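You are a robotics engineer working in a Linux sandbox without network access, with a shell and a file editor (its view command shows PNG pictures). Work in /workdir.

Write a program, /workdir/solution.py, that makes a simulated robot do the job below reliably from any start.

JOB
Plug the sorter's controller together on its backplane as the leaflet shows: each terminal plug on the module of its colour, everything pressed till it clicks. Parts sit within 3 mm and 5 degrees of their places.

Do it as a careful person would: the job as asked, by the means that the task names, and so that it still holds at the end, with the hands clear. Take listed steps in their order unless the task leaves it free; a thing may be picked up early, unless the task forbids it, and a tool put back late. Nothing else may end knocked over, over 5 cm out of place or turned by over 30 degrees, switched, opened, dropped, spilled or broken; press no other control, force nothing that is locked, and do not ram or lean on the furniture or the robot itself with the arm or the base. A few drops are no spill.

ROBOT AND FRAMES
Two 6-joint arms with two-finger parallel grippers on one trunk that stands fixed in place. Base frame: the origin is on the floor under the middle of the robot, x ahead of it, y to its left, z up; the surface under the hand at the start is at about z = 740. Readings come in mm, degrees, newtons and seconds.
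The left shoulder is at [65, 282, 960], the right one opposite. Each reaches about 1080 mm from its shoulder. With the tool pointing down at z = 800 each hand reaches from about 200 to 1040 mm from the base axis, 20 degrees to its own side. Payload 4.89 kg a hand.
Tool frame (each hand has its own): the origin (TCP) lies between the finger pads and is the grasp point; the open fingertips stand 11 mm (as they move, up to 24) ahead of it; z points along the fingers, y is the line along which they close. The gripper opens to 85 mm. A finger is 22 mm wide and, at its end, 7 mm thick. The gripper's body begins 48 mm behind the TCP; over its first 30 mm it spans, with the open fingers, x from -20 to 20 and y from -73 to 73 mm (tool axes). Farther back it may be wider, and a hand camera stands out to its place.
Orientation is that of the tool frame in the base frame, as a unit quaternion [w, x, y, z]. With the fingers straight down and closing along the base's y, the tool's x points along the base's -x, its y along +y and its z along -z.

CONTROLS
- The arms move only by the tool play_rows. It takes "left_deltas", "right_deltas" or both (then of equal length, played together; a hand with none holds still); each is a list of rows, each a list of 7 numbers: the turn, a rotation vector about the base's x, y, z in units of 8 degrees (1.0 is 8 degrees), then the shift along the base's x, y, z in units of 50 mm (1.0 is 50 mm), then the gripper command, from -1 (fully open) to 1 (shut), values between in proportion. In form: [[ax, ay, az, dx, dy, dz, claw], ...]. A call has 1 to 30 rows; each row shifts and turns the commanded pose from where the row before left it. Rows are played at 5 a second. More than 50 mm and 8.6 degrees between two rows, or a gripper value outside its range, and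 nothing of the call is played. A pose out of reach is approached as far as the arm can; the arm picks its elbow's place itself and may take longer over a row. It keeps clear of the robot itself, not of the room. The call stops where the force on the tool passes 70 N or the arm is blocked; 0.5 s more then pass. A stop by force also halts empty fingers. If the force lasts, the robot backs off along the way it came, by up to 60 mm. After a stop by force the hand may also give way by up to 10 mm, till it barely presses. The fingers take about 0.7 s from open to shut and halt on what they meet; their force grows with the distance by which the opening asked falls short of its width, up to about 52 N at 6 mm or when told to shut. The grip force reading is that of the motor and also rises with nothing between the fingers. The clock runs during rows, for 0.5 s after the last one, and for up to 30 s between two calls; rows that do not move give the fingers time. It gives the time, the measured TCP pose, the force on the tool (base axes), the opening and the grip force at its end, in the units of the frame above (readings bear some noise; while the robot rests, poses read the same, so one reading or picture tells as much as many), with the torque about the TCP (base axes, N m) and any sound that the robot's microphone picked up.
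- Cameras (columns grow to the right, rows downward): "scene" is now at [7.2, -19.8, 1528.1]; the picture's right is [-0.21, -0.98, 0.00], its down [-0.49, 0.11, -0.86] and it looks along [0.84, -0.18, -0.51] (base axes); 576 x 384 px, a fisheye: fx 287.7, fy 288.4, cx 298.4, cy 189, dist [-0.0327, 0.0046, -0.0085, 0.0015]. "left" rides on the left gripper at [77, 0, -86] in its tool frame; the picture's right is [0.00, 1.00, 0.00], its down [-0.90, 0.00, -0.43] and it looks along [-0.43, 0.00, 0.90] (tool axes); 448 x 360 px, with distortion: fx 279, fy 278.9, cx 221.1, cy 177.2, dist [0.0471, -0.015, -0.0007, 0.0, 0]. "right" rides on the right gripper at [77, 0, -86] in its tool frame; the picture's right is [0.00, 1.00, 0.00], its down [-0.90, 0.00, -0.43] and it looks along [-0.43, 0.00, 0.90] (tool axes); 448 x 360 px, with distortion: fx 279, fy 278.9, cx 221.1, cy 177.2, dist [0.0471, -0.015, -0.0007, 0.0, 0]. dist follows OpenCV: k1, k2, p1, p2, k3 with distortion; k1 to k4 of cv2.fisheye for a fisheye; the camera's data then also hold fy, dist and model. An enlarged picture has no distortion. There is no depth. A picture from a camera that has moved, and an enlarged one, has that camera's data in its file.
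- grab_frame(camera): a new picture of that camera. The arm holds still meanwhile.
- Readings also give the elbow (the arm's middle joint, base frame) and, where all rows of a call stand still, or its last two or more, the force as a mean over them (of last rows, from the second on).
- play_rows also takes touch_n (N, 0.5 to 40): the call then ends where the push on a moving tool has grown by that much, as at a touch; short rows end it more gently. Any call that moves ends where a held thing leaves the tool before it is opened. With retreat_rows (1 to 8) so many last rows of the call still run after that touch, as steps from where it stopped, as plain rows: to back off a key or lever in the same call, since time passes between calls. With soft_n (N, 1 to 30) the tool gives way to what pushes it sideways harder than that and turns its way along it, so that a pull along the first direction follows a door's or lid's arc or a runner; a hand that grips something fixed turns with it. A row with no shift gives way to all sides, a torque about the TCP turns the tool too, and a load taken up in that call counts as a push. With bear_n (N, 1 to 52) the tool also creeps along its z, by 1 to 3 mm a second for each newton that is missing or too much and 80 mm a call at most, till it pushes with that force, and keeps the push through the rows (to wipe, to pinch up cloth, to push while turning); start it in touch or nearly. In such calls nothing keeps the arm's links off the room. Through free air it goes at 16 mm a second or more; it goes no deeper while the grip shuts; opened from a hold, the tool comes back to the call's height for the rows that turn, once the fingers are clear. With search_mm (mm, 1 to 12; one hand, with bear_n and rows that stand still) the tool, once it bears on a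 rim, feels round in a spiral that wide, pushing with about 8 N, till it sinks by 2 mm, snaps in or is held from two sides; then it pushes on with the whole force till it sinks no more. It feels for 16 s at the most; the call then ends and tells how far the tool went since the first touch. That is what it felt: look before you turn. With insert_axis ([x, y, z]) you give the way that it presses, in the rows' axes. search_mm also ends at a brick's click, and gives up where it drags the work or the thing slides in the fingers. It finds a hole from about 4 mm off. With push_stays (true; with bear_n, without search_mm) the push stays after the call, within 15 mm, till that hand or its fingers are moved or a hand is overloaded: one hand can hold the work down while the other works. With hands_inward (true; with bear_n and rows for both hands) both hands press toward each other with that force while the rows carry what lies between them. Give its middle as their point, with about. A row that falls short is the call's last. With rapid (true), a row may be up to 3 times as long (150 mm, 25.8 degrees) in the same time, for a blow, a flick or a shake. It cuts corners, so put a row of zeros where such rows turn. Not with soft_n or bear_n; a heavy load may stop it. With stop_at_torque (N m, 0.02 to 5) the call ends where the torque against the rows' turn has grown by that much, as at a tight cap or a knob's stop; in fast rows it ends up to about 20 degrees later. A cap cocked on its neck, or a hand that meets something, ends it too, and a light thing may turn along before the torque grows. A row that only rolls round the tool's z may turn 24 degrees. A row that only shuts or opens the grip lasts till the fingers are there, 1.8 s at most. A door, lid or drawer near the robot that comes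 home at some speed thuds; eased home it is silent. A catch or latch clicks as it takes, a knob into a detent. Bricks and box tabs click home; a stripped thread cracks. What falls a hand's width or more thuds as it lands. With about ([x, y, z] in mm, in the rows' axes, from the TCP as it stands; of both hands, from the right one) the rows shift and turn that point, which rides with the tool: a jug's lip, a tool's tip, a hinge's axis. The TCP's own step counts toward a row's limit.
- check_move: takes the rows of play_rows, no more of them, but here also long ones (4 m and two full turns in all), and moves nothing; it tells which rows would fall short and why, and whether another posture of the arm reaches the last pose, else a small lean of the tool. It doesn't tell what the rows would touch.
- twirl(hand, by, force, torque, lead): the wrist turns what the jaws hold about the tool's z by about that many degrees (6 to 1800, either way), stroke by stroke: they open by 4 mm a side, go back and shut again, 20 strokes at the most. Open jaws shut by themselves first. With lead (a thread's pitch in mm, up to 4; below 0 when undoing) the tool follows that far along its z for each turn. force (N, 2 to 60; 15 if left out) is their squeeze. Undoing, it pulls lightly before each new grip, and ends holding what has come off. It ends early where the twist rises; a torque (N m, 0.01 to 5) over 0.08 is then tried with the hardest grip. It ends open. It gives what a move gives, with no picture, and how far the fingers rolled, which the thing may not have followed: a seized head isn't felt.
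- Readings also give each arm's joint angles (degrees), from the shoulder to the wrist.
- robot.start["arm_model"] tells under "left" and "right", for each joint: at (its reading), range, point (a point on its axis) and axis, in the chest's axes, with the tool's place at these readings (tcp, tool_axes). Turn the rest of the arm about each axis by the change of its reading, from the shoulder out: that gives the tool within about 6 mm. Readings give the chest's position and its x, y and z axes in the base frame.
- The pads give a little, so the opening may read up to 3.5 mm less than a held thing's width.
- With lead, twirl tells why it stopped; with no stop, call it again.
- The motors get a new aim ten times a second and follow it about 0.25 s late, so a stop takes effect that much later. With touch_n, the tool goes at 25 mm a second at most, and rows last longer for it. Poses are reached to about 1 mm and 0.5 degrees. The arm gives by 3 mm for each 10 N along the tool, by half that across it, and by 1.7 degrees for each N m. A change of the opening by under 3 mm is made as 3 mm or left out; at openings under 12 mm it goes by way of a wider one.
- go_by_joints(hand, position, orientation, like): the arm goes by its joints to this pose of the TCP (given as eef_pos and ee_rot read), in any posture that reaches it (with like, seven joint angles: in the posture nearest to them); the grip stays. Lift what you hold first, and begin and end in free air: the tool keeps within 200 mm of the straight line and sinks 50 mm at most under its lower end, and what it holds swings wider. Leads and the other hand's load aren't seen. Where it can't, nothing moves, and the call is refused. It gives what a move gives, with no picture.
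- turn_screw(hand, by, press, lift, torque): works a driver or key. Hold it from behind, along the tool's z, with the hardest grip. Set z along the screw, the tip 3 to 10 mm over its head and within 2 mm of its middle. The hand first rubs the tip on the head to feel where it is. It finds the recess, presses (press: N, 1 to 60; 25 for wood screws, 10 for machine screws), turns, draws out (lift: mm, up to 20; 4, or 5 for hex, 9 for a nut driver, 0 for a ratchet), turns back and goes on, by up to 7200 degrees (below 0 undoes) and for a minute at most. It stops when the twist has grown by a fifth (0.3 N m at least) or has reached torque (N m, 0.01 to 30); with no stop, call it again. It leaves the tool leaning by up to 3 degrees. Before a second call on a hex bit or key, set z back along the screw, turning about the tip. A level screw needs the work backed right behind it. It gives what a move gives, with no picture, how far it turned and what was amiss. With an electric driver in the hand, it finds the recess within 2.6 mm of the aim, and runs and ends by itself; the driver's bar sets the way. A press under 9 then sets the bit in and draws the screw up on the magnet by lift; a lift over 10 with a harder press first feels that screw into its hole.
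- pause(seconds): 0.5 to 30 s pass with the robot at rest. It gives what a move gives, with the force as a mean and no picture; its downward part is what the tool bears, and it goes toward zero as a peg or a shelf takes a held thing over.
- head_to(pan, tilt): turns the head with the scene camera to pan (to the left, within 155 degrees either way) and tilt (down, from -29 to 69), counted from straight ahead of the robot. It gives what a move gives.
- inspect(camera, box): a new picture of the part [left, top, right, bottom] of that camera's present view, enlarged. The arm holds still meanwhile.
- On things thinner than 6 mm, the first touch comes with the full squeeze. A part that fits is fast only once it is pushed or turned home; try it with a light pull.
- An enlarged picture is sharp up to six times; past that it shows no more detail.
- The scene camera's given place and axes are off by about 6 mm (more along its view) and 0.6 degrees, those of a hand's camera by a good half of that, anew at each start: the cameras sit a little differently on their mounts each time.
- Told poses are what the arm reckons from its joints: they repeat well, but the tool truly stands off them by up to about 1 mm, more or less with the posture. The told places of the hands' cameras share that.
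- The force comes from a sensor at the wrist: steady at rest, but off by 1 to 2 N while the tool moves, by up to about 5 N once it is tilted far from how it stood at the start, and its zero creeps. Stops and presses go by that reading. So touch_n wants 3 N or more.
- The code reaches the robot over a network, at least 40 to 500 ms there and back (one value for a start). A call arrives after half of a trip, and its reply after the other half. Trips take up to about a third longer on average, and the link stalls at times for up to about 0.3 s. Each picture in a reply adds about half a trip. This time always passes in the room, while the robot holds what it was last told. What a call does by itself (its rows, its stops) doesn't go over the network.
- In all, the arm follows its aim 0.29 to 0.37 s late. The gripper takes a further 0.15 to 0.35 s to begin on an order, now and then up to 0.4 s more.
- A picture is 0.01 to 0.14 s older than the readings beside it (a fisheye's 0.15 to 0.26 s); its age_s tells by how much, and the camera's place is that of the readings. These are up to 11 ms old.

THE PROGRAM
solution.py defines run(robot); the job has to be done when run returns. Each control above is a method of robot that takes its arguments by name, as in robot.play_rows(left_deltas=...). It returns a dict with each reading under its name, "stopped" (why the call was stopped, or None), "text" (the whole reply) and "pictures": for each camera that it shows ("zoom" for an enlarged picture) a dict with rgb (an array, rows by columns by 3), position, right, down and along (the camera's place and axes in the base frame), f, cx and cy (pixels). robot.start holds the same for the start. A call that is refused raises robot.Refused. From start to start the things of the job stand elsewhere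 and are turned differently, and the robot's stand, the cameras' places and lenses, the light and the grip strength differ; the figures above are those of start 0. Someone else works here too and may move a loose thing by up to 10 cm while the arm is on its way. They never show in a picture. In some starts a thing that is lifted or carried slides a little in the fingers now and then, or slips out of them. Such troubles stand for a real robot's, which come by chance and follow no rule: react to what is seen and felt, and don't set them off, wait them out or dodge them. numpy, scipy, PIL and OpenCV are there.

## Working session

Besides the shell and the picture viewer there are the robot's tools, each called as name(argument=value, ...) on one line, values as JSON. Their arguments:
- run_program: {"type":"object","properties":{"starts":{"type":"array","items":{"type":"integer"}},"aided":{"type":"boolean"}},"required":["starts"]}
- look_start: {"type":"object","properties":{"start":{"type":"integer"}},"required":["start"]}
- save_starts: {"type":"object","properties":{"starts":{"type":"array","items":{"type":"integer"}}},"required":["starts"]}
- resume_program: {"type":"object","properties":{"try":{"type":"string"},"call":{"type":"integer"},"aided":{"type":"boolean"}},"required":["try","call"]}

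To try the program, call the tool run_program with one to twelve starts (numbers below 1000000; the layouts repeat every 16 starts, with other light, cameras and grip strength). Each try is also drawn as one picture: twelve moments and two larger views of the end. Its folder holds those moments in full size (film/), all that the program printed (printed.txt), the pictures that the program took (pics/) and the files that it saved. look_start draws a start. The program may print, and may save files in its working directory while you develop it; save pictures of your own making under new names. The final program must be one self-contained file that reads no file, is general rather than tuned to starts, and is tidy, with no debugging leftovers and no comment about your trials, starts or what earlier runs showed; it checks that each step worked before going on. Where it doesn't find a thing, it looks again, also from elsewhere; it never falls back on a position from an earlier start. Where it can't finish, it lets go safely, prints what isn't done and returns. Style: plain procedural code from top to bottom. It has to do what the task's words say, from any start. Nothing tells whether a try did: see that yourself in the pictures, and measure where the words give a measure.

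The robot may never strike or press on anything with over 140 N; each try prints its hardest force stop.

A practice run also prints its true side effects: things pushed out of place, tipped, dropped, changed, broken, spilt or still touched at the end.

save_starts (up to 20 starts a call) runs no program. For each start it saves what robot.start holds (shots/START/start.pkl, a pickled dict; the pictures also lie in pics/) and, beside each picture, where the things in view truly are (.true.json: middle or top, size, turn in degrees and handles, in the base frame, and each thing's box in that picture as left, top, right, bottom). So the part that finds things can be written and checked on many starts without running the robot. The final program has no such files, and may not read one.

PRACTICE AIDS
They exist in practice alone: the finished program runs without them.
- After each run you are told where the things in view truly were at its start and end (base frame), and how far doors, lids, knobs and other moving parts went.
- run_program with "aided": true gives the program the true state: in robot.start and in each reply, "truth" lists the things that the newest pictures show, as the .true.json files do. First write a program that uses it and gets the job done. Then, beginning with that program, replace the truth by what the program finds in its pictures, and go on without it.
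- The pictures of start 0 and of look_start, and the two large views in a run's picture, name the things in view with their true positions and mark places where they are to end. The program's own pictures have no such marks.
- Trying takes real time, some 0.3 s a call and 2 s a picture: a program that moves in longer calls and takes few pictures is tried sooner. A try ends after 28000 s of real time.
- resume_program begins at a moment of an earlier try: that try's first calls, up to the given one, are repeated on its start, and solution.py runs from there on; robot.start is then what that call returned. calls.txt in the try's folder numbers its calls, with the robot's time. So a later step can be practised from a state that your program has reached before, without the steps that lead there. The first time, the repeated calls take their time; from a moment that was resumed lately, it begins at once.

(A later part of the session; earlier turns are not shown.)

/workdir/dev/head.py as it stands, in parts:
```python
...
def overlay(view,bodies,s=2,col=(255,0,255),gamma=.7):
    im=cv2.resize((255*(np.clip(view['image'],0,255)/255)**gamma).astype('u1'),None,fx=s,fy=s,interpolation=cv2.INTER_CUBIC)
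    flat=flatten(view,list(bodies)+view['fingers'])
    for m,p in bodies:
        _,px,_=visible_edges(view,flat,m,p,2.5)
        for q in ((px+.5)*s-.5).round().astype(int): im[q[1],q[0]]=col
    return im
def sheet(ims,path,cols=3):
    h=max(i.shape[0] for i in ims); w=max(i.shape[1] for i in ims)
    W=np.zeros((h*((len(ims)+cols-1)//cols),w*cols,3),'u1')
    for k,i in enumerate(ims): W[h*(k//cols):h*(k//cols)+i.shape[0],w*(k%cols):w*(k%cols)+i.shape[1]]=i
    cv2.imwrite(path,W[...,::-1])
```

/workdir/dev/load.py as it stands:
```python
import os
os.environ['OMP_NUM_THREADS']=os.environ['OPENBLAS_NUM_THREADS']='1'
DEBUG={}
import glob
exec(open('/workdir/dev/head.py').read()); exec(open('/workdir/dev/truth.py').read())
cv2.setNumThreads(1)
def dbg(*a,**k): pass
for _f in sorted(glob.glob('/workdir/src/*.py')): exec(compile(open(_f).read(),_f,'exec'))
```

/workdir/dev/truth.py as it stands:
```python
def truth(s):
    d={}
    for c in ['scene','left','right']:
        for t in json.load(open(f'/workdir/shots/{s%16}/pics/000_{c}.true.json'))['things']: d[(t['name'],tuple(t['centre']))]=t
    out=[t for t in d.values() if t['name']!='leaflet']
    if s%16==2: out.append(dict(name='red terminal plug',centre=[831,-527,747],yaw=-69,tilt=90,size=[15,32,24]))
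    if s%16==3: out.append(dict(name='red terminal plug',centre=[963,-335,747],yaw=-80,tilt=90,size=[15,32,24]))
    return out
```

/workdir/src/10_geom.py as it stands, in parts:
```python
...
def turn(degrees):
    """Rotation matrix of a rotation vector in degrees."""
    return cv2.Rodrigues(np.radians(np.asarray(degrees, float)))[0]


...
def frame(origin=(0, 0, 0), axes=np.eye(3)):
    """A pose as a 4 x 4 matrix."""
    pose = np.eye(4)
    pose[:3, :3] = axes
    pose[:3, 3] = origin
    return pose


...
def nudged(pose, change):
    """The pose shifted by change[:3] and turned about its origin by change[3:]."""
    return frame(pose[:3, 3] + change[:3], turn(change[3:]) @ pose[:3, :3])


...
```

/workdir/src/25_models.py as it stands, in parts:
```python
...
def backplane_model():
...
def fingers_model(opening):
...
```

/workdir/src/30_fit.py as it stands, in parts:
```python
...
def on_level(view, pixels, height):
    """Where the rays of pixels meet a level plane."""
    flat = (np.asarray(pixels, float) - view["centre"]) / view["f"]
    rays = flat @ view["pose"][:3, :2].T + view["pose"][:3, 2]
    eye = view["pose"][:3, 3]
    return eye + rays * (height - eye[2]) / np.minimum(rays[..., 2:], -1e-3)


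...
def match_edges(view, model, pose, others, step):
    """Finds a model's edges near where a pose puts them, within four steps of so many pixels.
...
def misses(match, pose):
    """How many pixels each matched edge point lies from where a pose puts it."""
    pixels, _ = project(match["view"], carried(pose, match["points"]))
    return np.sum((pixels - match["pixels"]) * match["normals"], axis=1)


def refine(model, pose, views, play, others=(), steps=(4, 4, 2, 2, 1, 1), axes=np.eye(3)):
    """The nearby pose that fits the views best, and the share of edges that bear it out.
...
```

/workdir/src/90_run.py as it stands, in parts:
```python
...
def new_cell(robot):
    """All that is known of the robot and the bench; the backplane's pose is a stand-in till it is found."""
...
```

run_program(starts=[0,4,9])

```text
start 0: the program ran to its end; ended at 469 s after 191 calls; force stops 0; side effects: none; picture: runs/008_start0/film.png
truly, at the start (base frame, mm): grey power module middle [962.0, 335.0, 765.0], turned 24.0 degrees; teal processor module middle [620.0, -160.0, 763.0], turned 81.0 degrees; blue input module middle [941.0, -408.0, 755.0], turned -85.0 degrees; red output module middle [618.0, -374.0, 755.0], turned -88.0 degrees; green analogue module middle [1004.0, 454.0, 755.0], turned -121.0 degrees; yellow safety module middle [848.0, 323.0, 755.0], turned -151.0 degrees; black bus end module middle [833.0, 438.0, 750.0], turned -56.0 degrees; grey terminal plug middle [1003.0, -273.0, 747.0], turned -12.0 degrees; blue terminal plug middle [614.0, -16.0, 747.0], turned 150.0 degrees; red terminal plug middle [913.0, -295.0, 747.0], turned -17.0 degrees; green terminal plug middle [793.0, -289.0, 747.0], turned -57.0 degrees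; yellow terminal plug middle [684.0, -27.0, 747.0], turned 28.0 degrees; orange relay middle [774.0, 237.0, 751.0], turned 150.0 degrees; white timer relay middle [671.0, 175.0, 751.0], turned -20.0 degrees; orange relay middle [764.0, 344.0, 751.0], turned 11.0 degrees; orange relay middle [652.0, 333.0, 751.0], turned -169.0 degrees
truly, at the end (base frame, mm): grey power module middle [892.0, 148.0, 791.0], turned -90.0 degrees; teal processor module middle [892.0, 98.0, 787.0], turned -90.0 degrees; blue input module middle [941.0, -408.0, 755.0], turned -85.0 degrees; red output module middle [618.0, -374.0, 755.0], turned -88.0 degrees; green analogue module middle [1004.0, 454.0, 755.0], turned -121.0 degrees; yellow safety module middle [848.0, 323.0, 755.0], turned -151.0 degrees; black bus end module middle [833.0, 438.0, 750.0], turned -56.0 degrees; blue terminal plug middle [614.0, -16.0, 747.0], turned 150.0 degrees; red terminal plug middle [913.0, -295.0, 747.0], turned -17.0 degrees; green terminal plug middle [793.0, -289.0, 747.0], turned -57.0 degrees; yellow terminal plug middle [684.0, -27.0, 747.0], turned 28.0 degrees; orange relay middle [774.0, 237.0, 751.0], turned 150.0 degrees; white timer relay middle [806.0, 76.0, 784.0], turned -90.0 degrees; orange relay middle [764.0, 344.0, 751.0], turned 11.0 degrees; orange relay middle [652.0, 333.0, 751.0], turned -169.0 degrees; leaflet middle [1186.0, -28.0, 873.0], turned -94.0 degrees

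start 4: the program ran to its end; ended at 444 s after 187 calls; force stops 0; side effects: none; picture: runs/008_start4/film.png
truly, at the start (base frame, mm): grey power module middle [980.0, 134.0, 765.0], turned 116.0 degrees; teal processor module middle [981.0, -308.0, 763.0], turned 68.0 degrees; blue input module middle [788.0, -572.0, 755.0], turned -176.0 degrees; red output module middle [711.0, 43.0, 755.0], turned 135.0 degrees; green analogue module middle [605.0, 196.0, 755.0], turned -47.0 degrees; yellow safety module middle [885.0, 270.0, 755.0], turned 91.0 degrees; black bus end module middle [818.0, 118.0, 750.0], turned -99.0 degrees; grey terminal plug middle [1044.0, -490.0, 747.0], turned 39.0 degrees; blue terminal plug middle [812.0, -420.0, 747.0], turned -122.0 degrees; red terminal plug middle [937.0, -438.0, 747.0], turned -4.0 degrees; green terminal plug middle [742.0, -282.0, 747.0], turned 131.0 degrees; yellow terminal plug middle [850.0, -269.0, 747.0], turned 173.0 degrees; orange relay middle [695.0, 135.0, 751.0], turned -64.0 degrees; white timer relay middle [725.0, -217.0, 751.0], turned -12.0 degrees; orange relay middle [898.0, 118.0, 751.0], turned 162.0 degrees; orange relay middle [777.0, 240.0, 751.0], turned 119.0 degrees
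truly, at the end (base frame, mm): grey power module middle [892.0, -2.0, 790.0], turned -90.0 degrees; teal processor module middle [892.0, -52.0, 787.0], turned -90.0 degrees; red output module middle [711.0, 43.0, 755.0], turned 135.0 degrees; green analogue module middle [605.0, 196.0, 755.0], turned -47.0 degrees; yellow safety module middle [885.0, 270.0, 755.0], turned 91.0 degrees; black bus end module middle [818.0, 118.0, 750.0], turned -99.0 degrees; grey terminal plug middle [899.0, -2.0, 828.0], turned -90.0 degrees; green terminal plug middle [742.0, -282.0, 747.0], turned 131.0 degrees; yellow terminal plug middle [850.0, -269.0, 747.0], turned 173.0 degrees; orange relay middle [695.0, 135.0, 751.0], turned -64.0 degrees; white timer relay middle [806.0, -74.0, 784.0], turned -90.0 degrees; orange relay middle [898.0, 118.0, 751.0], turned 162.0 degrees; orange relay middle [777.0, 240.0, 751.0], turned 119.0 degrees; leaflet middle [1153.0, -32.0, 873.0], turned -91.0 degrees

start 9: the program ran to its end; ended at 365 s after 138 calls; force stops 0; side effects: none; picture: runs/008_start9/film.png
truly, at the start (base frame, mm): grey power module middle [853.0, 243.0, 765.0], turned 26.0 degrees; teal processor module middle [812.0, -204.0, 763.0], turned -2.0 degrees; blue input module middle [934.0, -342.0, 755.0], turned 78.0 degrees; red output module middle [670.0, 41.0, 755.0], turned -75.0 degrees; green analogue module middle [844.0, 387.0, 755.0], turned -17.0 degrees; yellow safety module middle [736.0, 130.0, 755.0], turned 85.0 degrees; black bus end module middle [635.0, 148.0, 750.0], turned -57.0 degrees; grey terminal plug middle [725.0, -42.0, 747.0], turned 40.0 degrees; blue terminal plug middle [790.0, -430.0, 747.0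], turned 125.0 degrees; red terminal plug middle [857.0, -350.0, 747.0], turned 19.0 degrees; green terminal plug middle [996.0, -135.0, 747.0], turned 127.0 degrees; yellow terminal plug middle [725.0, -280.0, 747.0], turned 109.0 degrees; orange relay middle [702.0, 253.0, 751.0], turned 59.0 degrees; white timer relay middle [1065.0, 455.0, 751.0], turned 173.0 degrees; orange relay middle [996.0, 114.0, 751.0], turned -6.0 degrees; orange relay middle [754.0, 341.0, 751.0], turned 167.0 degrees
truly, at the end (base frame, mm): grey power module middle [892.0, 98.0, 791.0], turned -90.0 degrees; teal processor module middle [892.0, 48.0, 787.0], turned -90.0 degrees; blue input module middle [934.0, -342.0, 755.0], turned 78.0 degrees; red output module middle [670.0, 41.0, 755.0], turned -75.0 degrees; green analogue module middle [844.0, 387.0, 755.0], turned -17.0 degrees; yellow safety module middle [736.0, 130.0, 755.0], turned 85.0 degrees; black bus end module middle [635.0, 148.0, 750.0], turned -57.0 degrees; grey terminal plug middle [725.0, -42.0, 747.0], turned 40.0 degrees; blue terminal plug middle [790.0, -430.0, 747.0], turned 125.0 degrees; green terminal plug middle [996.0, -135.0, 747.0], turned 127.0 degrees; orange relay middle [702.0, 253.0, 751.0], turned 59.0 degrees; white timer relay middle [1065.0, 455.0, 751.0], turned 173.0 degrees; orange relay middle [754.0, 341.0, 751.0], turned 167.0 degrees
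Traceback (most recent call last):
  File "solution.py", line 1375, in run
    try: _run(robot)
         ~~~~^^^^^^^
  File "solution.py", line 1343, in run
    advance(cell, part)
    ~~~~~~~^^^^^^^^^^^^
  File "solution.py", line 1302, in advance
    take(cell, part, hand, grip, width)
    ~~~~^^^^^^^^^^^^^^^^^^^^^^^^^^^^^^^
  File "solution.py", line 1191, in take
    raise Trouble("it is no longer where it was")
<run_path>.Trouble: it is no longer where it was
```

```bash
cd /workdir; wc -l src/*; cat runs/008_start0/dbg.txt | cut -c1-230; ls runs/008_start0
```

```text
   45 src/00_head.py
   50 src/10_geom.py
   63 src/20_shapes.py
   66 src/25_models.py
  161 src/30_fit.py
  235 src/40_find.py
  199 src/50_arm.py
  252 src/60_look.py
  107 src/70_plan.py
  130 src/80_do.py
   35 src/90_run.py
 1343 total
plate 0.81 1 [888.   54.8 730.1]
leaflet [ -0.07 190.12] -140.0 285.0
  plate view 0.82 [889.6  46.6 737.6]
  plate view 0.8 [892.4  45.8 737.9]
  plate view 0.77 [895.5  47.6 738. ]
  plate view 0.79 [895.7  51.8 738.1]
left mount [ 1.19 -3.46 -2.55] [-0.24  0.2   0.04] plate [892.19  49.68 738.6 ] -89.95
  plate view 0.84 [890.5  48.9 743.5]
  plate view 0.82 [890.   50.1 743.5]
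  plate view 0.22 [902.   51.4 743.3]
  plate view 0.83 [891.9  51.9 743.5]
right mount [-1.26  0.15  1.23] [-0.11 -0.14  0.05] plate [892.43  49.77 742.7 ] -89.77
  plate view 0.8 [886.7  54.7 731.2]
leaflet [ -0.07 191.91] -140.0 285.0
grey module
  track green module 0.75 [1.5 0.8]
  view 0 examine 0.74 (0.69, 0.79) [(3017, 0.69, 0), (3020, 0.72, 0), (3024, 0.72, 180), (3474, 0.45, 90)]
 move left lean 15 [514. 233. 766.] t 89.0
  track grey module 0.69 [0.7 0.1]
  view 1 take
  gripped 64.8 64.75
  view 2 hold 0.53 [-1.92 -0.02  0.  ] [-0.05 -0.05 -0.09]
   stopped: stopped in row 9 (left hand): the force on the tool changed by as much as was asked; the commanded pose now li t 112.6
  put [-0.1 -0.1 -2.4] [0.5, 0.3, -0.1]
  track white relay 0.58 [0.6 1.5]
  track orange relay 0.79 [2.6 0.5]
  view 3 examine 0.75 (0.72, 0.79) [(3456, 0.72, 0), (3457, 0.74, 0), (3466, 0.72, 180), (3930, 0.38, 90)]
 move left lean 45 [542. 249. 741.] t 121.7
  track grey module 0.6 [0.5 0.1]
  view 4 take
  gripped 58.1 58.4
  view 5 hold 0.87 [-1.73 -0.24 -0.42] [ 0.04 -0.37 -0.03]
   stopped: stopped in row 8 (left hand): the force on the tool changed by as much as was asked; the commanded pose now li t 145.9
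  put [ 0.   0.  -1.2] [-1.5, -1.7, -0.6]
  track white relay 0.68 [0.4 0.2]
  track orange relay 0.71 [0.1 0.2]
  view 6 examine 0.72 (0.65, 0.79) [(3734, 0.65, 0), (3739, 0.66, 0), (4262, 0.46, 180), (4269, 0.44, 180)]
 move left lean 0 None t 153.0
  track grey module 0.66 [0.6 0.1]
  view 7 take
  gripped 58.1 58.4
  view 8 hold 0.64 [-0.4  -0.22 -1.28] [ 0.02 -0.18 -0.02]
  view 9 plate 0.74 [-0.35 -0.17 -1.57]
  above [-0.2  0.6 16.2] [ 0.2  0.3 -1.8]
   stopped: stopped in row 11 (left hand): the force on the tool changed by as much as was asked; the commanded pose now l t 174.9
  touch [-0.8  0.7  6.9] [-0.1  0.2 -0.3] [0.4, -0.2, -1.9] False
  press 12 [0.  0.  0.1] [-2.  -0.2  8.6] [0.1, 0.09, -0.02] False
  press 22 [-0.5 -0.1 -1. ] [-1.  -1.1 14.5] [0.02, 0.1, 0.0] False
  press 32 [-0.6 -1.1 -2.5] [-2.9 -0.1 23.7] [-0.02, 0.27, 0.0] False
   sound: snap
  press 42 [-0.9 -0.7 -7.4] [-5.   1.8 27.4] [-0.26, -0.56, -0.02] False
  press 52 [-1.  -0.8 -8.2] [-2.3 -0.4 41.3] [0.18, 0.61, 0.0] False
  press 58 [-1.1 -0.8 -8.5] [-4.   1.8 52.2] [0.09, 0.46, -0.02] False
  end [ 0.3  0.1 -1.6] [0.5, -2.7, 8.8]
teal module
  track yellow plug 0.88 [0.7 0.2]
  view 10 examine 0.83 (0.77, 0.9) [(1102, 0.77, 0), (1108, 0.74, 0), (1217, 0.79, 180), (1977, 0.44, 90)]
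 move right lean 45 [ 618. -151.  741.] t 198.0
  track teal module 0.63 [2.2 0.2]
  view 11 take
  gripped 58.1 58.4
  view 12 hold 0.5 [-0.24 -0.1  -0.94] [ 0.02  0.57 -0.01]
   stopped: stopped in row 6 (right hand): the force on the tool changed by as much as was asked; the commanded pose now l t 229.3
  put [-0.1  0.4  1.1] [-1.7, -1.8, -2.0]
  track yellow plug 0.88 [4. 0.]
  view 13 examine 0.77 (0.69, 0.84) [(2914, 0.69, 0), (2915, 0.68, 0), (2971, 0.37, 90), (2980, 0.37, 90)]
 move left lean 0 None t 237.7
  track teal module 0.47 [2.2 0.2]
  view 14 take
  gripped 58.1 58.4
  view 15 hold 0.56 [-0.65 -0.37 -1.88] [ 0.09  0.05 -0.02]
  view 16 plate 0.72 [-0.48 -0.27 -1.74]
  above [ 0.6 -0.6 15.6] [ 0.3  0.2 -0.8]
   stopped: stopped in row 11 (left hand): the force on the tool changed by as much as was asked; the commanded pose now l t 266.9
  touch [ 0.4 -0.3  6.7] [-0.3 -0.3 -0.1] [0.8, 0.7, 0.7] False
  press 12 [ 0.  -0.1  0. ] [-0.6  0.3  6.3] [-0.02, 0.13, -0.01] False
  press 22 [ 0.2  0.  -0.9] [-1.1 -0.2 15.4] [-0.08, 0.17, -0.01] False
  press 32 [ 0.2  0.2 -2.4] [-4.3  1.3 23.9] [0.05, 0.34, 0.0] False
   sound: snap
  press 42 [-0.3  0.  -7. ] [ 1.   0.2 23.3] [0.09, 0.23, -0.08] False
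  press 52 [-0.4 -0.1 -7.9] [-8.7  1.7 46.3] [0.11, 0.6, 0.01] False
  press 58 [-0.5 -0.1 -8.1] [-3.5  2.6 50.8] [0.01, 0.48, -0.01] False
  end [ 0.3  0.  -1.4] [3.2, 1.0, 8.5]
grey plug
  view 17 examine 0.77 (0.81, 0.73) [(3327, 0.81, 0), (3333, 0.8, 0), (3589, 0.77, 180), (3705, 0.62, 180)]
 move right lean 45 [ 743. -176.  741.] t 295.2
  track grey plug 0.56 [0.7 0.7]
  view 18 take
  gripped 31.8 32.0
  view 19 hold 0.82 [0.59 0.51 2.2 ] [-0.07  0.06  0.01]
   stopped: stopped in row 6 (right hand): the force on the tool changed by as much as was asked; the commanded pose now l t 320.5
  put [ 0.2 -0.   1.2] [-1.2, -0.8, -1.0]
  view 20 examine 0.74 (0.74, 0.74) [(3457, 0.74, 0), (3461, 0.74, 0), (3818, 0.56, 180), (3819, 0.54, 180)]
 move left lean 10 None t 328.3
  track grey plug 0.67 [1.9 0.2]
  view 21 take
  gripped 31.8 32.0
  view 22 hold 0.64 [ 0.08 -0.08 -1.68] [ 0.01 -0.15  0.  ]
  view 23 plate 0.68 [ 0.17 -0.59 -0.31]
  above [ 0.1  0.4 15.7] [0.5 0.6 0.7]
   stopped: stopped in row 12 (left hand): the force on the tool changed by as much as was asked; the commanded pose now l t 355.2
  touch [0.3 0.2 5.7] [-0.1 -0.  -0.2] [0.3, -0.5, 0.5] False
  press 12 [-0.1  0.  -0.5] [-1.4 -0.8  6.5] [0.02, 0.15, -0.02] False
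  press 22 [-0.2 -0.1 -1.4] [-5.7  1.5 15.5] [0.07, 0.29, -0.05] False
  press 32 [-0.5 -0.1 -3.2] [-3.3  1.4 22.5] [-0.02, 0.22, -0.02] False
   sound: snap
  press 42 [-0.6 -0.1 -6.8] [-3.2  3.3 28.6] [-0.08, 0.14, 0.0] False
  press 52 [-0.7 -0.1 -6.9] [-6.1  3.6 43.1] [-0.03, 0.53, -0.08] False
  press 58 [-0.8 -0.1 -7.1] [-4.   3.3 51.6] [-0.1, 0.35, -0.03] False
  end [ 0.6  0.1 -1.4] [-2.8, 2.2, 14.3]
white relay
  view 24 examine 0.84 (0.88, 0.79) [(3540, 0.88, 0), (3541, 0.87, 0), (3644, 0.79, 180), (4211, 0.36, 90)]
 move right lean 45 [667. 174. 741.] t 377.9
  track white relay 0.79 [0.9 0.1]
  view 25 take
  gripped 28.1 28.0
  view 26 hold 0.74 [0.69 0.03 0.63] [-0.01 -0.21 -0.  ]
   stopped: stopped in row 6 (right hand): the force on the tool changed by as much as was asked; the commanded pose now l t 413.4
  put [0.4 0.4 1.3] [-1.3, -0.6, -0.7]
  view 27 examine 0.77 (0.8, 0.73) [(3810, 0.8, 0), (3810, 0.8, 0), (4030, 0.72, 180), (4031, 0.72, 180)]
 move left lean 0 None t 422.5
  track white relay 0.73 [1.9 0.6]
  view 28 take
  gripped 28.1 28.0
  view 29 hold 0.69 [-0.06 -0.34 -1.72] [ 0.1  -0.25 -0.  ]
  view 30 plate 0.54 [-0.77 -0.4  -1.05]
  above [ 0.2 -0.2 16. ] [ 0.3 -0.1  0.3]
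   stopped: stopped in row 12 (left hand): the force on the tool changed by as much as was asked; the commanded pose now l t 450.5
  touch [0.3 0.1 5.6] [-0.2 -0.2  0.2] [0.5, -0.3, 0.1] False
  press 12 [0. 0. 0.] [-2.2  0.9  7.2] [0.02, 0.09, -0.01] False
  press 22 [-0.3 -0.1 -1.4] [-2.6 -0.2 14.6] [0.04, 0.14, 0.0] False
   sound: snap
  press 32 [-0.4 -0.2 -5.8] [-2.2  1.9 19.2] [-0.01, 0.13, -0.03] False
  press 42 [-0.4 -0.2 -5.9] [-2.7  0.9 34.3] [0.12, 0.47, -0.02] False
  press 52 [-0.4 -0.2 -5.9] [-6.7  2.3 47.2] [0.16, 0.49, -0.01] False
  press 58 [-0.5 -0.2 -6.1] [-2.8  0.3 52.7] [0.13, 0.38, -0.01] False
  end [ 0.5  0.2 -0.5] [1.4, -0.9, 12.9]
calls.txt
dbg.txt
film
film.png
pics
printed.txt
sheet00.jpg
sheet01.jpg
sheet02.jpg
solution.py
```

View /workdir/runs/008_start0/sheet00.jpg

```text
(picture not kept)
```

View /workdir/runs/008_start0/sheet01.jpg

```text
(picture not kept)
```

```bash
cd /workdir; grep -n -i "snap\|sound" runs/008_start0/calls.txt | head -3 | cut -c1-600; sed -n 60,63p runs/008_start0/calls.txt | cut -c1-400; grep -h "mount\|sound\|touch\|end \|put \|plate view" runs/008_start{4,9}/dbg.txt | cut -c1-150; tail -22 runs/008_start9/dbg.txt | head -10; ls runs/008_start0/pics | head -5
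```

```text
60 141.6 s inspect
61 143.6 s play_rows
62 145.9 s play_rows
63 147.9 s play_rows
  plate view 0.76 [ 893.7 -104.7  740.3]
  plate view 0.82 [ 895.3 -103.3  740.5]
  plate view 0.81 [ 895.9 -100.1  740.3]
  plate view 0.85 [895.  -98.6 740.1]
left mount [-0.46 -2.42 -2.97] [ 0.02 -0.19  0.04] plate [ 891.73 -101.33  740.57] -90.53
  plate view 0.77 [893.1 -94.5 737.9]
  plate view 0.77 [898.6 -97.  738.7]
  plate view 0.79 [ 899.3 -102.3  737.7]
  plate view 0.81 [ 894.8 -107.1  738. ]
right mount [ 0.23 -3.36 -4.12] [0.35 0.25 0.15] plate [ 892.86 -101.    738.72] -89.85
  plate view 0.82 [ 882.5 -111.1  742. ]
  put [ 0.3 -0.2  0.9] [2.8, 0.8, -2.3]
  touch [-0.3  0.2  7.5] [ 0.   0.4 -0.1] [-0.2, 0.3, 0.9] False
   sound: snap
  end [-0.9 -0.2 -0.9] [-3.8, -0.6, 12.2]
  put [ 0.1 -0.  -0.9] [1.0, -0.5, 0.0]
  put [-0.3  0.3 -0.3] [-0.6, 1.1, 1.3]
  touch [0.2 0.  6.8] [-0.3 -0.1 -0. ] [0.4, -0.3, -0.1] False
   sound: snap
  end [-0.7 -0.5 -3.2] [-2.2, 0.2, 9.3]
  put [-0.2  0.2 -0.4] [-0.9, -1.3, 1.7]
  touch [ 0.6 -0.   8. ] [-0.3 -0.2 -0.1] [-2.5, -1.3, 0.7] False
   sound: snap
  end [ 0.1 -0.2  0. ] [-1.2, -1.8, 12.1]
  put [ 0.2  0.2 -0.4] [-0.9, 0.2, 3.3]
  touch [0.5 0.2 6.5] [ 0.1  0.  -0. ] [0.9, -0.5, 0.0] False
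   sound: snap
  end [ 0.1  0.5 -0.2] [0.8, 0.8, 12.8]
  plate view 0.79 [891.7  -3.3 736.9]
  plate view 0.71 [893.6  -1.6 737.3]
  plate view 0.69 [894.2   0.7 736.7]
  plate view 0.73 [891.5   2.4 736.8]
left mount [-1.16 -3.07 -1.04] [-0.1   0.02 -0.  ] plate [891.13  -0.45 736.26] -90.11
  plate view 0.78 [887.7   5.2 733.8]
  plate view 0.72 [893.1   5.8 734.2]
  plate view 0.73 [897.4   3.1 733.5]
  plate view 0.78 [896.9  -3.6 733.8]
right mount [-3.85 -4.57 -4.41] [-0.12  0.18  0.21] plate [891.62  -0.09 735.25] -90.15
  plate view 0.8 [890.3   9.1 728.3]
  put [ 0.1 -0.2 -0.1] [0.1, -0.2, -1.8]
  put [0.5 0.1 1.4] [0.6, 0.6, -1.1]
  touch [0.1 0.4 7.1] [ 0.1 -0.4 -0.3] [0.5, -0.2, -2.1] False
   sound: snap
  end [ 0.6  0.2 -0.6] [-4.1, -0.5, 12.7]
  put [ 0.  -0.7 -0.6] [0.4, 0.0, 0.8]
  put [-0.4 -0.   0.1] [0.4, -0.1, 1.0]
  touch [-0.7  0.9  7.3] [ 0.4  0.2 -0.2] [0.3, -0.7, 0.0] False
   sound: snap
  end [ 0.5  0.7 -0.8] [1.3, -1.7, 9.2]
  press 52 [-0.5 -0.8 -7.6] [-2.8  2.4 42. ] [0.24, 0.81, -0.13] False
  press 58 [-0.6 -0.8 -8. ] [-1.2  1.7 49.6] [0.15, 0.51, -0.06] False
  end [ 0.5  0.7 -0.8] [1.3, -1.7, 9.2]
grey plug
  view 20 examine 0.85 (0.91, 0.78) [(3193, 0.91, 0), (3196, 0.92, 0), (3387, 0.84, 180), (3529, 0.51, 180)]
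 move right lean 45 [691. -75. 736.] t 350.8
  track grey plug 0.29 [0.6 0.2]
  view 21 take
Traceback (most recent call last):
  File "solution.py", line 1375, in run
000_left.json
000_left.png
000_right.json
000_right.png
000_scene.json
```

View /workdir/runs/008_start9/sheet01.jpg

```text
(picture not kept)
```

```bash
cd /workdir; ls runs/008_start0/pics | tr '\n' ' ' | cut -c1-900; cat runs/008_start0/pics/$(ls runs/008_start0/pics | grep json | sed -n 14p)
```

```text
000_left.json 000_left.png 000_right.json 000_right.png 000_scene.json 000_scene.png 005_zoom.json 005_zoom.png 007_zoom.json 007_zoom.png 010_zoom.json 010_zoom.png 012_zoom.json 012_zoom.png 014_zoom.json 014_zoom.png 017_zoom.json 017_zoom.png 019_zoom.json 019_zoom.png 021_zoom.json 021_zoom.png 024_zoom.json 024_zoom.png 027_zoom.json 027_zoom.png 029_zoom.json 029_zoom.png 032_zoom.json 032_zoom.png 034_zoom.json 034_zoom.png 039_zoom.json 039_zoom.png 041_zoom.json 041_zoom.png 044_zoom.json 044_zoom.png 046_zoom.json 046_zoom.png 050_zoom.json 050_zoom.png 053_zoom.json 053_zoom.png 060_zoom.json 060_zoom.png 068_zoom.json 068_zoom.png 070_zoom.json 070_zoom.png 077_zoom.json 077_zoom.png 084_zoom.json 084_zoom.png 087_zoom.json 087_zoom.png 093_zoom.json 093_zoom.png 109_zoom.json 109_zoom.png 113_zoom.json 113_zoom.png 119_zoom.json 119_zoom.png 126_zoom.json 126_zoom.png 129_z
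{"position": [788.0, 156.7, 1015.4], "right": [0.7679, 0.6405, 0.0044], "down": [0.5326, -0.6424, 0.551], "along": [0.3557, -0.4207, -0.8345], "f": 401.8, "cx": 224.1, "cy": 250.9, "age_s": 0.03}
```

```bash
cd /workdir/dev; cat >> head.py <<'E'
def pics_of(run):
    out=[]
    for f in sorted(glob.glob(f'/workdir/runs/{run}/pics/*_zoom.json'),key=lambda f:int(f.split('/')[-1].split('_')[0])):
        p=json.load(open(f)); p['rgb']=cv2.imread(f[:-4]+'png')[...,::-1].copy(); p['file']=f; out.append(p)
    return out
raw_view=as_view
E
cat > c1.py <<'E'
exec(open('/workdir/dev/load.py').read())
class R: pass
ims=[]
for s,py in ((0,50),(4,-100),(9,0)):
    P=pics_of(f'008_start{s}'); robot=R(); robot.start=pickle.load(open(f'/workdir/shots/{s}/start.pkl','rb')); cell=new_cell(robot)
    TR=frame((892,py,740),turn(-90*Z))
    for hand,pp in (('left',P[9:13]),('right',P[13:17])):
        model=backplane_model(); ms=[]; fs=[]
        for p in pp:
            v=raw_view(p); tool=v['told']@inv(cell['lens on tool'][hand]); v['fingers']=[(fingers_model(85),tool)]
            pose,sh=refine(model,TR,[v],(6,6,8,.6,.6,2),steps=(6,6,4,4,3,2,2,1,1))
            if sh>.45: ms.append(match_edges(v,model,pose,(),1))
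            v2={**v,'fingers':[]}
            fp,sh2=refine(fingers_model(85),tool,[v2],(4,4,4,.3,.3,.3),steps=(4,4,3,2,2,1,1))
            m=match_edges(v2,fingers_model(85),fp,(),1)
            if m: fs.append((m,tool))
            print('   ',round(sh,2),round(sh2,2),(inv(tool)@fp)[:3,3].round(1),end='')
        print(); ims.append(overlay(v2,[(fingers_model(85),fp)],2)[400:])
        for name,pl,fp_,wf in (('free',10,1e-5,0),('fixed',.01,1e-5,0),('fixed+f',.01,.02,0),('free+f',10,.02,0),('fing',10,1e-5,1),('fing+f',10,.02,1)):
            play=np.array([3,3,4,.4,.4,.4,pl,pl,pl,.01,.01,pl/4,fp_])
            def errors(x):
                c=x*play; mount=nudged(np.eye(4),c[:6]); pose=nudged(TR,c[6:12]); r=[x]
                for m,po,w in [(m,pose,1) for m in ms]+[(m,t,wf) for m,t in fs]:
                    v={**m['view']}; v['pose']=v['told']@mount; v['f']=v['f']*(1+c[12])
                    r.append(w*np.arcsinh(misses({**m,'view':v},po))*np.sqrt(m['weights']/20))
                return np.concatenate(r)
            r=least_squares(errors,np.zeros(13)); c=r.x*play
            print(s,hand,f'{name:8}',c[:6].round(2),c[[6,7,8,11]].round(2),f'f {c[12]*100:.2f}%',round(r.cost,1))
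sheet(ims,'/workdir/pics/f.png',2)
E
python3 c1.py
```

```text
    0.82 0.49 [-4.  -1.3  2.9]    0.79 0.45 [-4.1 -1.3  3.1]    0.78 0.46 [-4.1 -1.3  3. ]    0.8 0.49 [-4.  -1.3  2.9]
0 left free     [ 1.16 -2.91 -3.5  -0.25  0.21  0.04] [ 0.19 -0.33 -0.27  0.04] f 0.00% 21.5
0 left fixed    [ 1.51 -2.55 -3.66 -0.17  0.14  0.1 ] [ 0. -0. -0.  0.] f -0.00% 28.2
0 left fixed+f  [ 1.48 -2.58 -3.   -0.17  0.15  0.1 ] [ 0. -0. -0.  0.] f -0.33% 28.0
0 left free+f   [ 1.17 -2.92 -3.53 -0.25  0.2   0.04] [ 0.19 -0.33 -0.3   0.04] f 0.03% 21.5
0 left fing     [ 1.02 -2.86 -4.03 -0.32  0.22  0.14] [ 0.12 -0.42  0.28 -0.05] f 0.00% 27.0
0 left fing+f   [ 1.02 -2.86 -4.41 -0.3   0.21  0.15] [ 0.13 -0.43  0.1  -0.05] f 0.27% 26.8
    0.84 0.51 [-0.2  1.8 -3.4]    0.82 0.54 [-0.6  2.  -2.5]    0.83 0.57 [-0.2  1.8 -3.4]    0.83 0.51 [-0.2  1.9 -3.4]
0 right free     [-1.32  0.13  1.43 -0.1  -0.13  0.06] [ 0.42 -0.21  2.54  0.23] f 0.00% 16.4
0 right fixed    [-1.07 -2.23  3.35 -0.26 -0.13  0.29] [ 0. -0.  0.  0.] f 0.00% 26.8
0 right fixed+f  [-1.12 -2.15  2.35 -0.24 -0.12  0.29] [ 0. -0.  0.  0.] f 0.51% 26.2
0 right free+f   [-1.33  0.    1.31 -0.09 -0.12  0.06] [ 0.42 -0.2   2.27  0.23] f 0.18% 16.3
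0 right fing     [-1.34 -1.86  3.46 -0.22 -0.15  0.23] [ 0.41 -0.3  -0.04  0.06] f 0.00% 24.0
0 right fing+f   [-1.36 -1.82  2.68 -0.16 -0.14  0.23] [ 0.45 -0.28 -0.45  0.06] f 0.60% 23.0
    0.76 0.55 [-3.7  0.5  2.3]    0.82 0.51 [-3.9  0.7  2.6]    0.82 0.55 [-3.6  0.5  2.5]    0.85 0.48 [-3.8  0.5  2.5]
4 left free     [-0.52 -2.55 -2.84  0.02 -0.17  0.01] [-0.24 -1.28  0.36 -0.49] f 0.00% 23.4
4 left fixed    [-0.43 -2.1  -2.47  0.23  0.05 -0.39] [ 0. -0. -0.  0.] f -0.00% 41.7
4 left fixed+f  [-0.47 -2.23 -1.41  0.2   0.06 -0.39] [ 0. -0.  0.  0.] f -0.52% 41.2
4 left free+f   [-0.51 -2.57 -2.93  0.02 -0.17  0.01] [-0.24 -1.29  0.32 -0.49] f 0.06% 23.4
4 left fing     [-0.19 -2.28 -3.46 -0.03 -0.22 -0.07] [-0.29 -1.22  1.1  -0.45] f 0.00% 29.6
4 left fing+f   [-0.19 -2.25 -4.    0.   -0.22 -0.07] [-0.27 -1.23  0.94 -0.45] f 0.34% 29.3
    0.78 0.44 [-5.6 -0.6  2.7]    0.78 0.41 [-3.8  0.1  1.5]    0.8 0.55 [-5.5 -0.8  4.1]    0.81 0.21 [-2.5 -0.6  1.9]
4 right free     [ 0.22 -3.41 -4.08  0.35  0.25  0.14] [ 0.86 -0.99 -1.36  0.16] f -0.00% 22.2
4 right fixed    [ 0.31 -4.93 -5.74 -0.07  0.39  0.37] [ 0. -0.  0.  0.] f 0.00% 67.8
4 right fixed+f  [ 0.16 -4.82 -7.44 -0.05  0.43  0.38] [ 0. -0. -0.  0.] f 0.82% 67.0
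4 right free+f   [ 0.24 -3.29 -3.87  0.35  0.24  0.14] [ 0.86 -1.   -1.1   0.16] f -0.20% 22.1
4 right fing     [ 0.46 -2.5  -5.77  0.31  0.18  0.22] [ 0.89 -1.04  0.62  0.05] f -0.00% 32.9
4 right fing+f   [ 0.46 -2.5  -5.77  0.31  0.18  0.22] [ 0.89 -1.04  0.62  0.05] f -0.00% 32.9
    0.8 0.52 [-2.2  1.1  3.4]    0.71 0.53 [-2.3  1.   3.7]    0.69 0.56 [-2.1  1.1  3.5]    0.73 0.53 [-2.2  1.   3.6]
9 left free     [-1.14 -2.33 -2.18 -0.1   0.01  0.02] [-0.88 -0.47 -2.38 -0.14] f 0.00% 16.5
9 left fixed    [-1.58  0.12 -4.03  0.09  0.25 -0.09] [-0. -0. -0.  0.] f 0.00% 42.4
9 left fixed+f  [-1.58  0.12 -4.16  0.09  0.25 -0.09] [-0. -0. -0.  0.] f 0.06% 42.4
9 left free+f   [-1.11 -2.58 -2.5  -0.11 -0.    0.02] [-0.88 -0.49 -2.8  -0.14] f 0.32% 16.4
9 left fing     [-1.06 -0.67 -4.32 -0.05 -0.    0.  ] [-0.86 -0.45  0.25 -0.13] f 0.00% 21.3
9 left fing+f   [-1.06 -0.67 -4.34 -0.05 -0.    0.  ] [-0.86 -0.45  0.24 -0.13] f 0.01% 21.3
    0.78 0.27 [-1.9  3.9  2.6]    0.72 0.34 [-1.8  3.9  3.1]    0.73 0.38 [-4.8  4.1  4.9]    0.78 0.26 [ 0.2 -0.1  0.2]
9 right free     [-3.86 -4.34 -4.77 -0.12  0.18  0.21] [-0.38 -0.08 -4.32 -0.15] f 0.00% 21.2
9 right fixed    [-3.74 -1.66 -8.31 -0.11  0.14  0.08] [-0.  0. -0. -0.] f -0.00% 30.8
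9 right fixed+f  [-3.73 -1.67 -8.08 -0.11  0.14  0.08] [-0. -0. -0. -0.] f -0.11% 30.8
9 right free+f   [-3.86 -4.35 -4.79 -0.12  0.18  0.21] [-0.38 -0.08 -4.34 -0.15] f 0.02% 21.2
9 right fing     [-3.89 -1.76 -8.19 -0.06  0.17  0.31] [-0.31 -0.16 -0.12 -0.25] f -0.00% 35.2
9 right fing+f   [-3.84 -1.75 -7.52 -0.08  0.16  0.31] [-0.32 -0.18  0.05 -0.25] f -0.39% 34.9
```

View /workdir/pics/f.png

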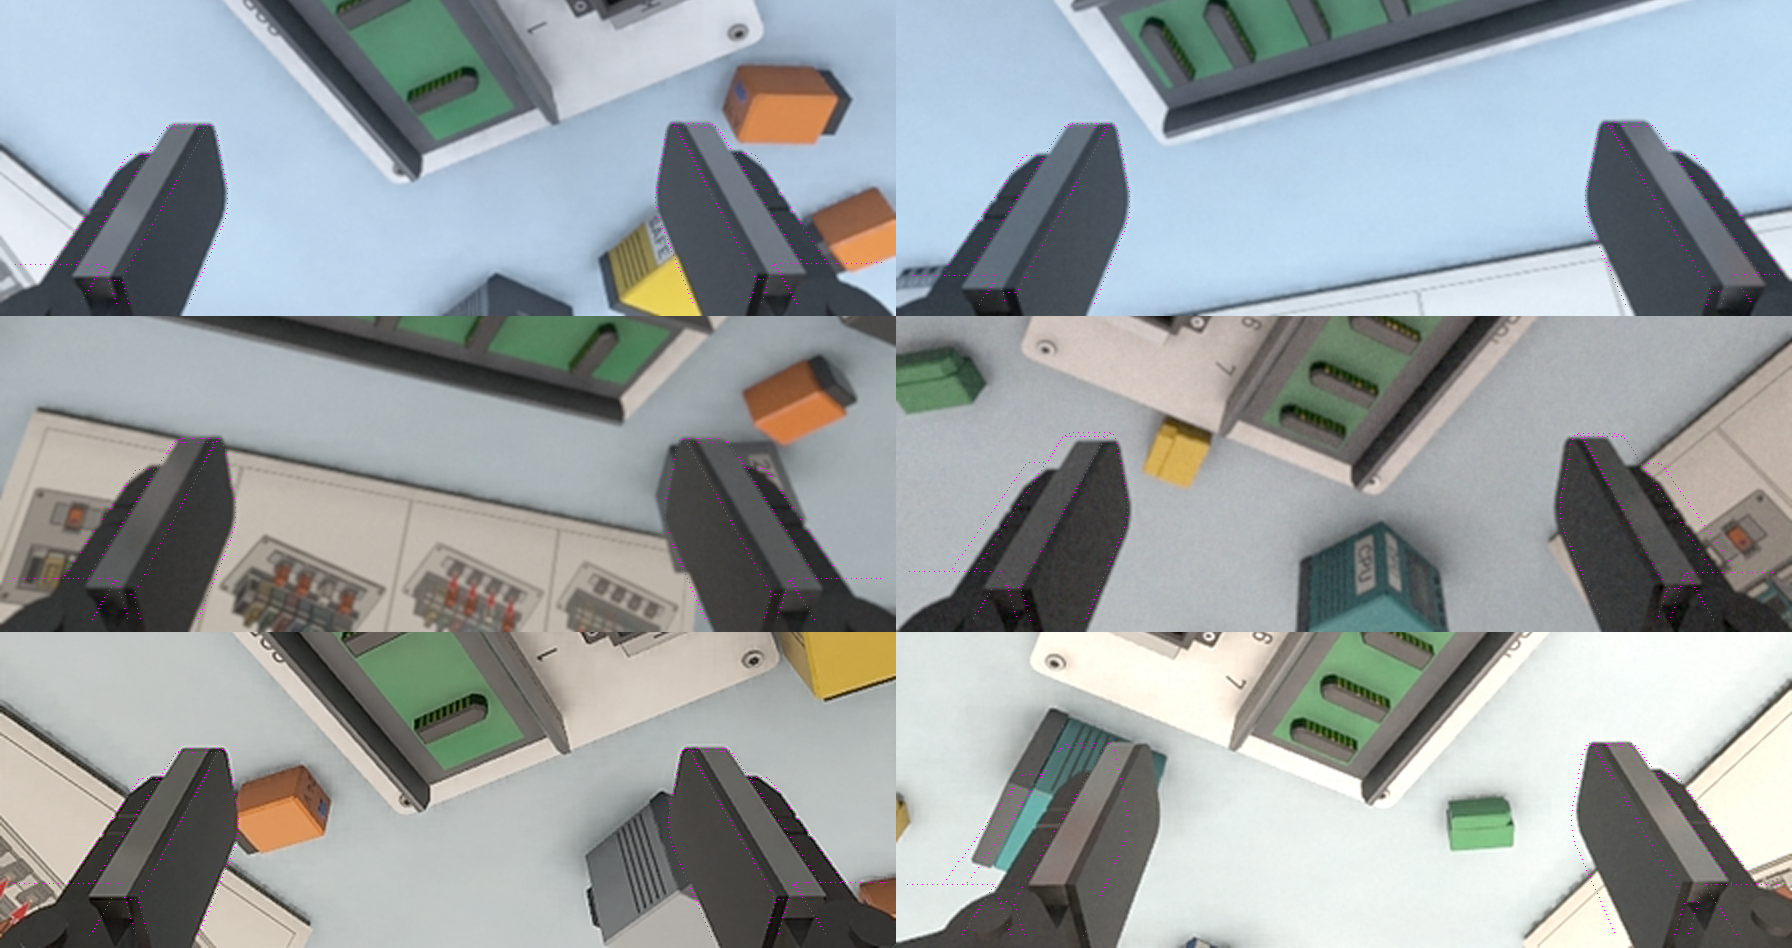

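save_starts(starts=[16,17,18,19,20,21,22,23,24,25,26,27,28,29,30,31,32,33,34,35])

```text
shots/16: start.pkl, pics/000_scene.true.json, pics/000_right.true.json, pics/000_left.true.json
shots/17: start.pkl, pics/000_scene.true.json, pics/000_right.true.json, pics/000_left.true.json
shots/18: start.pkl, pics/000_scene.true.json, pics/000_right.true.json, pics/000_left.true.json
shots/19: start.pkl, pics/000_scene.true.json, pics/000_right.true.json, pics/000_left.true.json
shots/20: start.pkl, pics/000_scene.true.json, pics/000_right.true.json, pics/000_left.true.json
shots/21: start.pkl, pics/000_scene.true.json, pics/000_right.true.json, pics/000_left.true.json
shots/22: start.pkl, pics/000_scene.true.json, pics/000_right.true.json, pics/000_left.true.json
shots/23: start.pkl, pics/000_scene.true.json, pics/000_right.true.json, pics/000_left.true.json
shots/24: start.pkl, pics/000_scene.true.json, pics/000_right.true.json, pics/000_left.true.json
shots/25: start.pkl, pics/000_scene.true.json, pics/000_right.true.json, pics/000_left.true.json
shots/26: start.pkl, pics/000_scene.true.json, pics/000_right.true.json, pics/000_left.true.json
shots/27: start.pkl, pics/000_scene.true.json, pics/000_right.true.json, pics/000_left.true.json
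shots/28: start.pkl, pics/000_scene.true.json, pics/000_right.true.json, pics/000_left.true.json
shots/29: start.pkl, pics/000_scene.true.json, pics/000_right.true.json, pics/000_left.true.json
shots/30: start.pkl, pics/000_scene.true.json, pics/000_right.true.json, pics/000_left.true.json
shots/31: start.pkl, pics/000_scene.true.json, pics/000_right.true.json, pics/000_left.true.json
shots/32: start.pkl, pics/000_scene.true.json, pics/000_right.true.json, pics/000_left.true.json
shots/33: start.pkl, pics/000_scene.true.json, pics/000_right.true.json, pics/000_left.true.json
shots/34: start.pkl, pics/000_scene.true.json, pics/000_right.true.json, pics/000_left.true.json
shots/35: start.pkl, pics/000_scene.true.json, pics/000_right.true.json, pics/000_left.true.json
```

```bash
cd /workdir/dev; python3 - <<'E'
exec(open('/workdir/dev/load.py').read())
def bc(p):
    v=raw_view(p); im=cv2.blur(v['image'],(5,5)); g=cv2.morphologyEx(im[...,1],cv2.MORPH_GRADIENT,np.ones((5,5)))
    px=np.dstack(np.meshgrid(np.arange(im.shape[1]),np.arange(im.shape[0]))); P=on_level(v,px,740)
    m=(g<6)&(P[...,0]>560)&(P[...,0]<1020)&(abs(P[...,1])<600)
    return np.median(im[m],0).round().astype(int) if m.sum()>100 else None
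for s in range(36):
    st=pickle.load(open(f'/workdir/shots/{s}/start.pkl','rb')); print(s,*[bc(st['pictures'][c]) for c in ('scene','left','right')],end='\n' if s%2 else ' | ')
print(*[bc(p) for p in pics_of('008_start9')])
E
```

```text
0 [163 187 215] [165 194 222] [155 188 216] | 1 [208 227 237] [203 229 245] [196 217 227]
2 [211 238 250] [202 219 226] [206 238 253] | 3 [155 173 191] [142 165 186] [144 161 179]
4 [141 152 157] [149 161 166] [142 147 151] | 5 [162 177 185] [121 130 131] [178 197 208]
6 [212 237 249] [170 194 208] [177 197 208] | 7 [189 214 228] [177 198 209] [203 225 236]
8 [175 205 227] [173 190 203] [164 189 212] | 9 [196 214 215] [181 187 185] [218 224 219]
10 [173 192 199] [159 166 167] [185 197 202] | 11 [184 207 219] [169 198 217] [162 184 195]
12 [190 211 224] [191 219 236] [193 212 223] | 13 [209 226 226] [213 230 232] [207 228 238]
14 [192 220 228] [181 215 231] [204 232 243] | 15 [211 227 233] [234 249 254] [227 235 238]
16 [227 248 254] [224 249 254] [209 234 247] | 17 [186 216 236] [166 190 205] [171 183 191]
18 [237 248 250] [164 176 180] [208 217 219] | 19 [193 216 228] [171 185 192] [198 215 224]
20 [169 187 201] [154 169 181] [171 192 213] | 21 [168 185 182] [195 207 207] [207 215 211]
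22 [183 211 222] [174 197 209] [162 178 192] | 23 [209 232 243] [222 240 250] [218 244 255]
24 [235 248 250] [231 250 254] [225 244 253] | 25 [124 139 147] [137 160 177] [149 168 173]
26 [182 204 211] [192 208 214] [181 206 213] | 27 [207 236 254] [175 199 216] [214 248 254]
28 [174 190 199] [181 199 205] [209 236 247] | 29 [167 189 214] [164 188 212] [157 174 192]
30 [194 220 231] [225 254 254] [194 219 230] | 31 [207 230 238] [168 192 202] [195 219 232]
32 [188 205 214] [254 255 255] [176 199 211] | 33 [176 196 209] [217 237 243] [176 199 212]
34 [208 226 232] [184 195 198] [206 215 215] | 35 [234 252 254] [172 190 200] [207 226 236]
[191 208 209] [189 207 209] [181 200 203] [178 198 200] [180 200 202] [186 205 207] [195 211 213] [195 213 215] [196 214 216] [173 177 173] [167 172 168] [172 174 167] [153 152 147] [228 229 221] [222 226 219] [224 228 220] [213 221 217] [166 171 169] [138 142 140] [150 156 154] [173 178 176] [172 175 172] [117 124 122] [166 172 169] [156 162 159] [102 122  83] [214 221 217] [178 185 181] [203 211 207] [203 209 204] [198 205 201] [143 150 147] [223 229 224] [154 159 156] [85 88 76] [163 168 165] [247 249 243]
```

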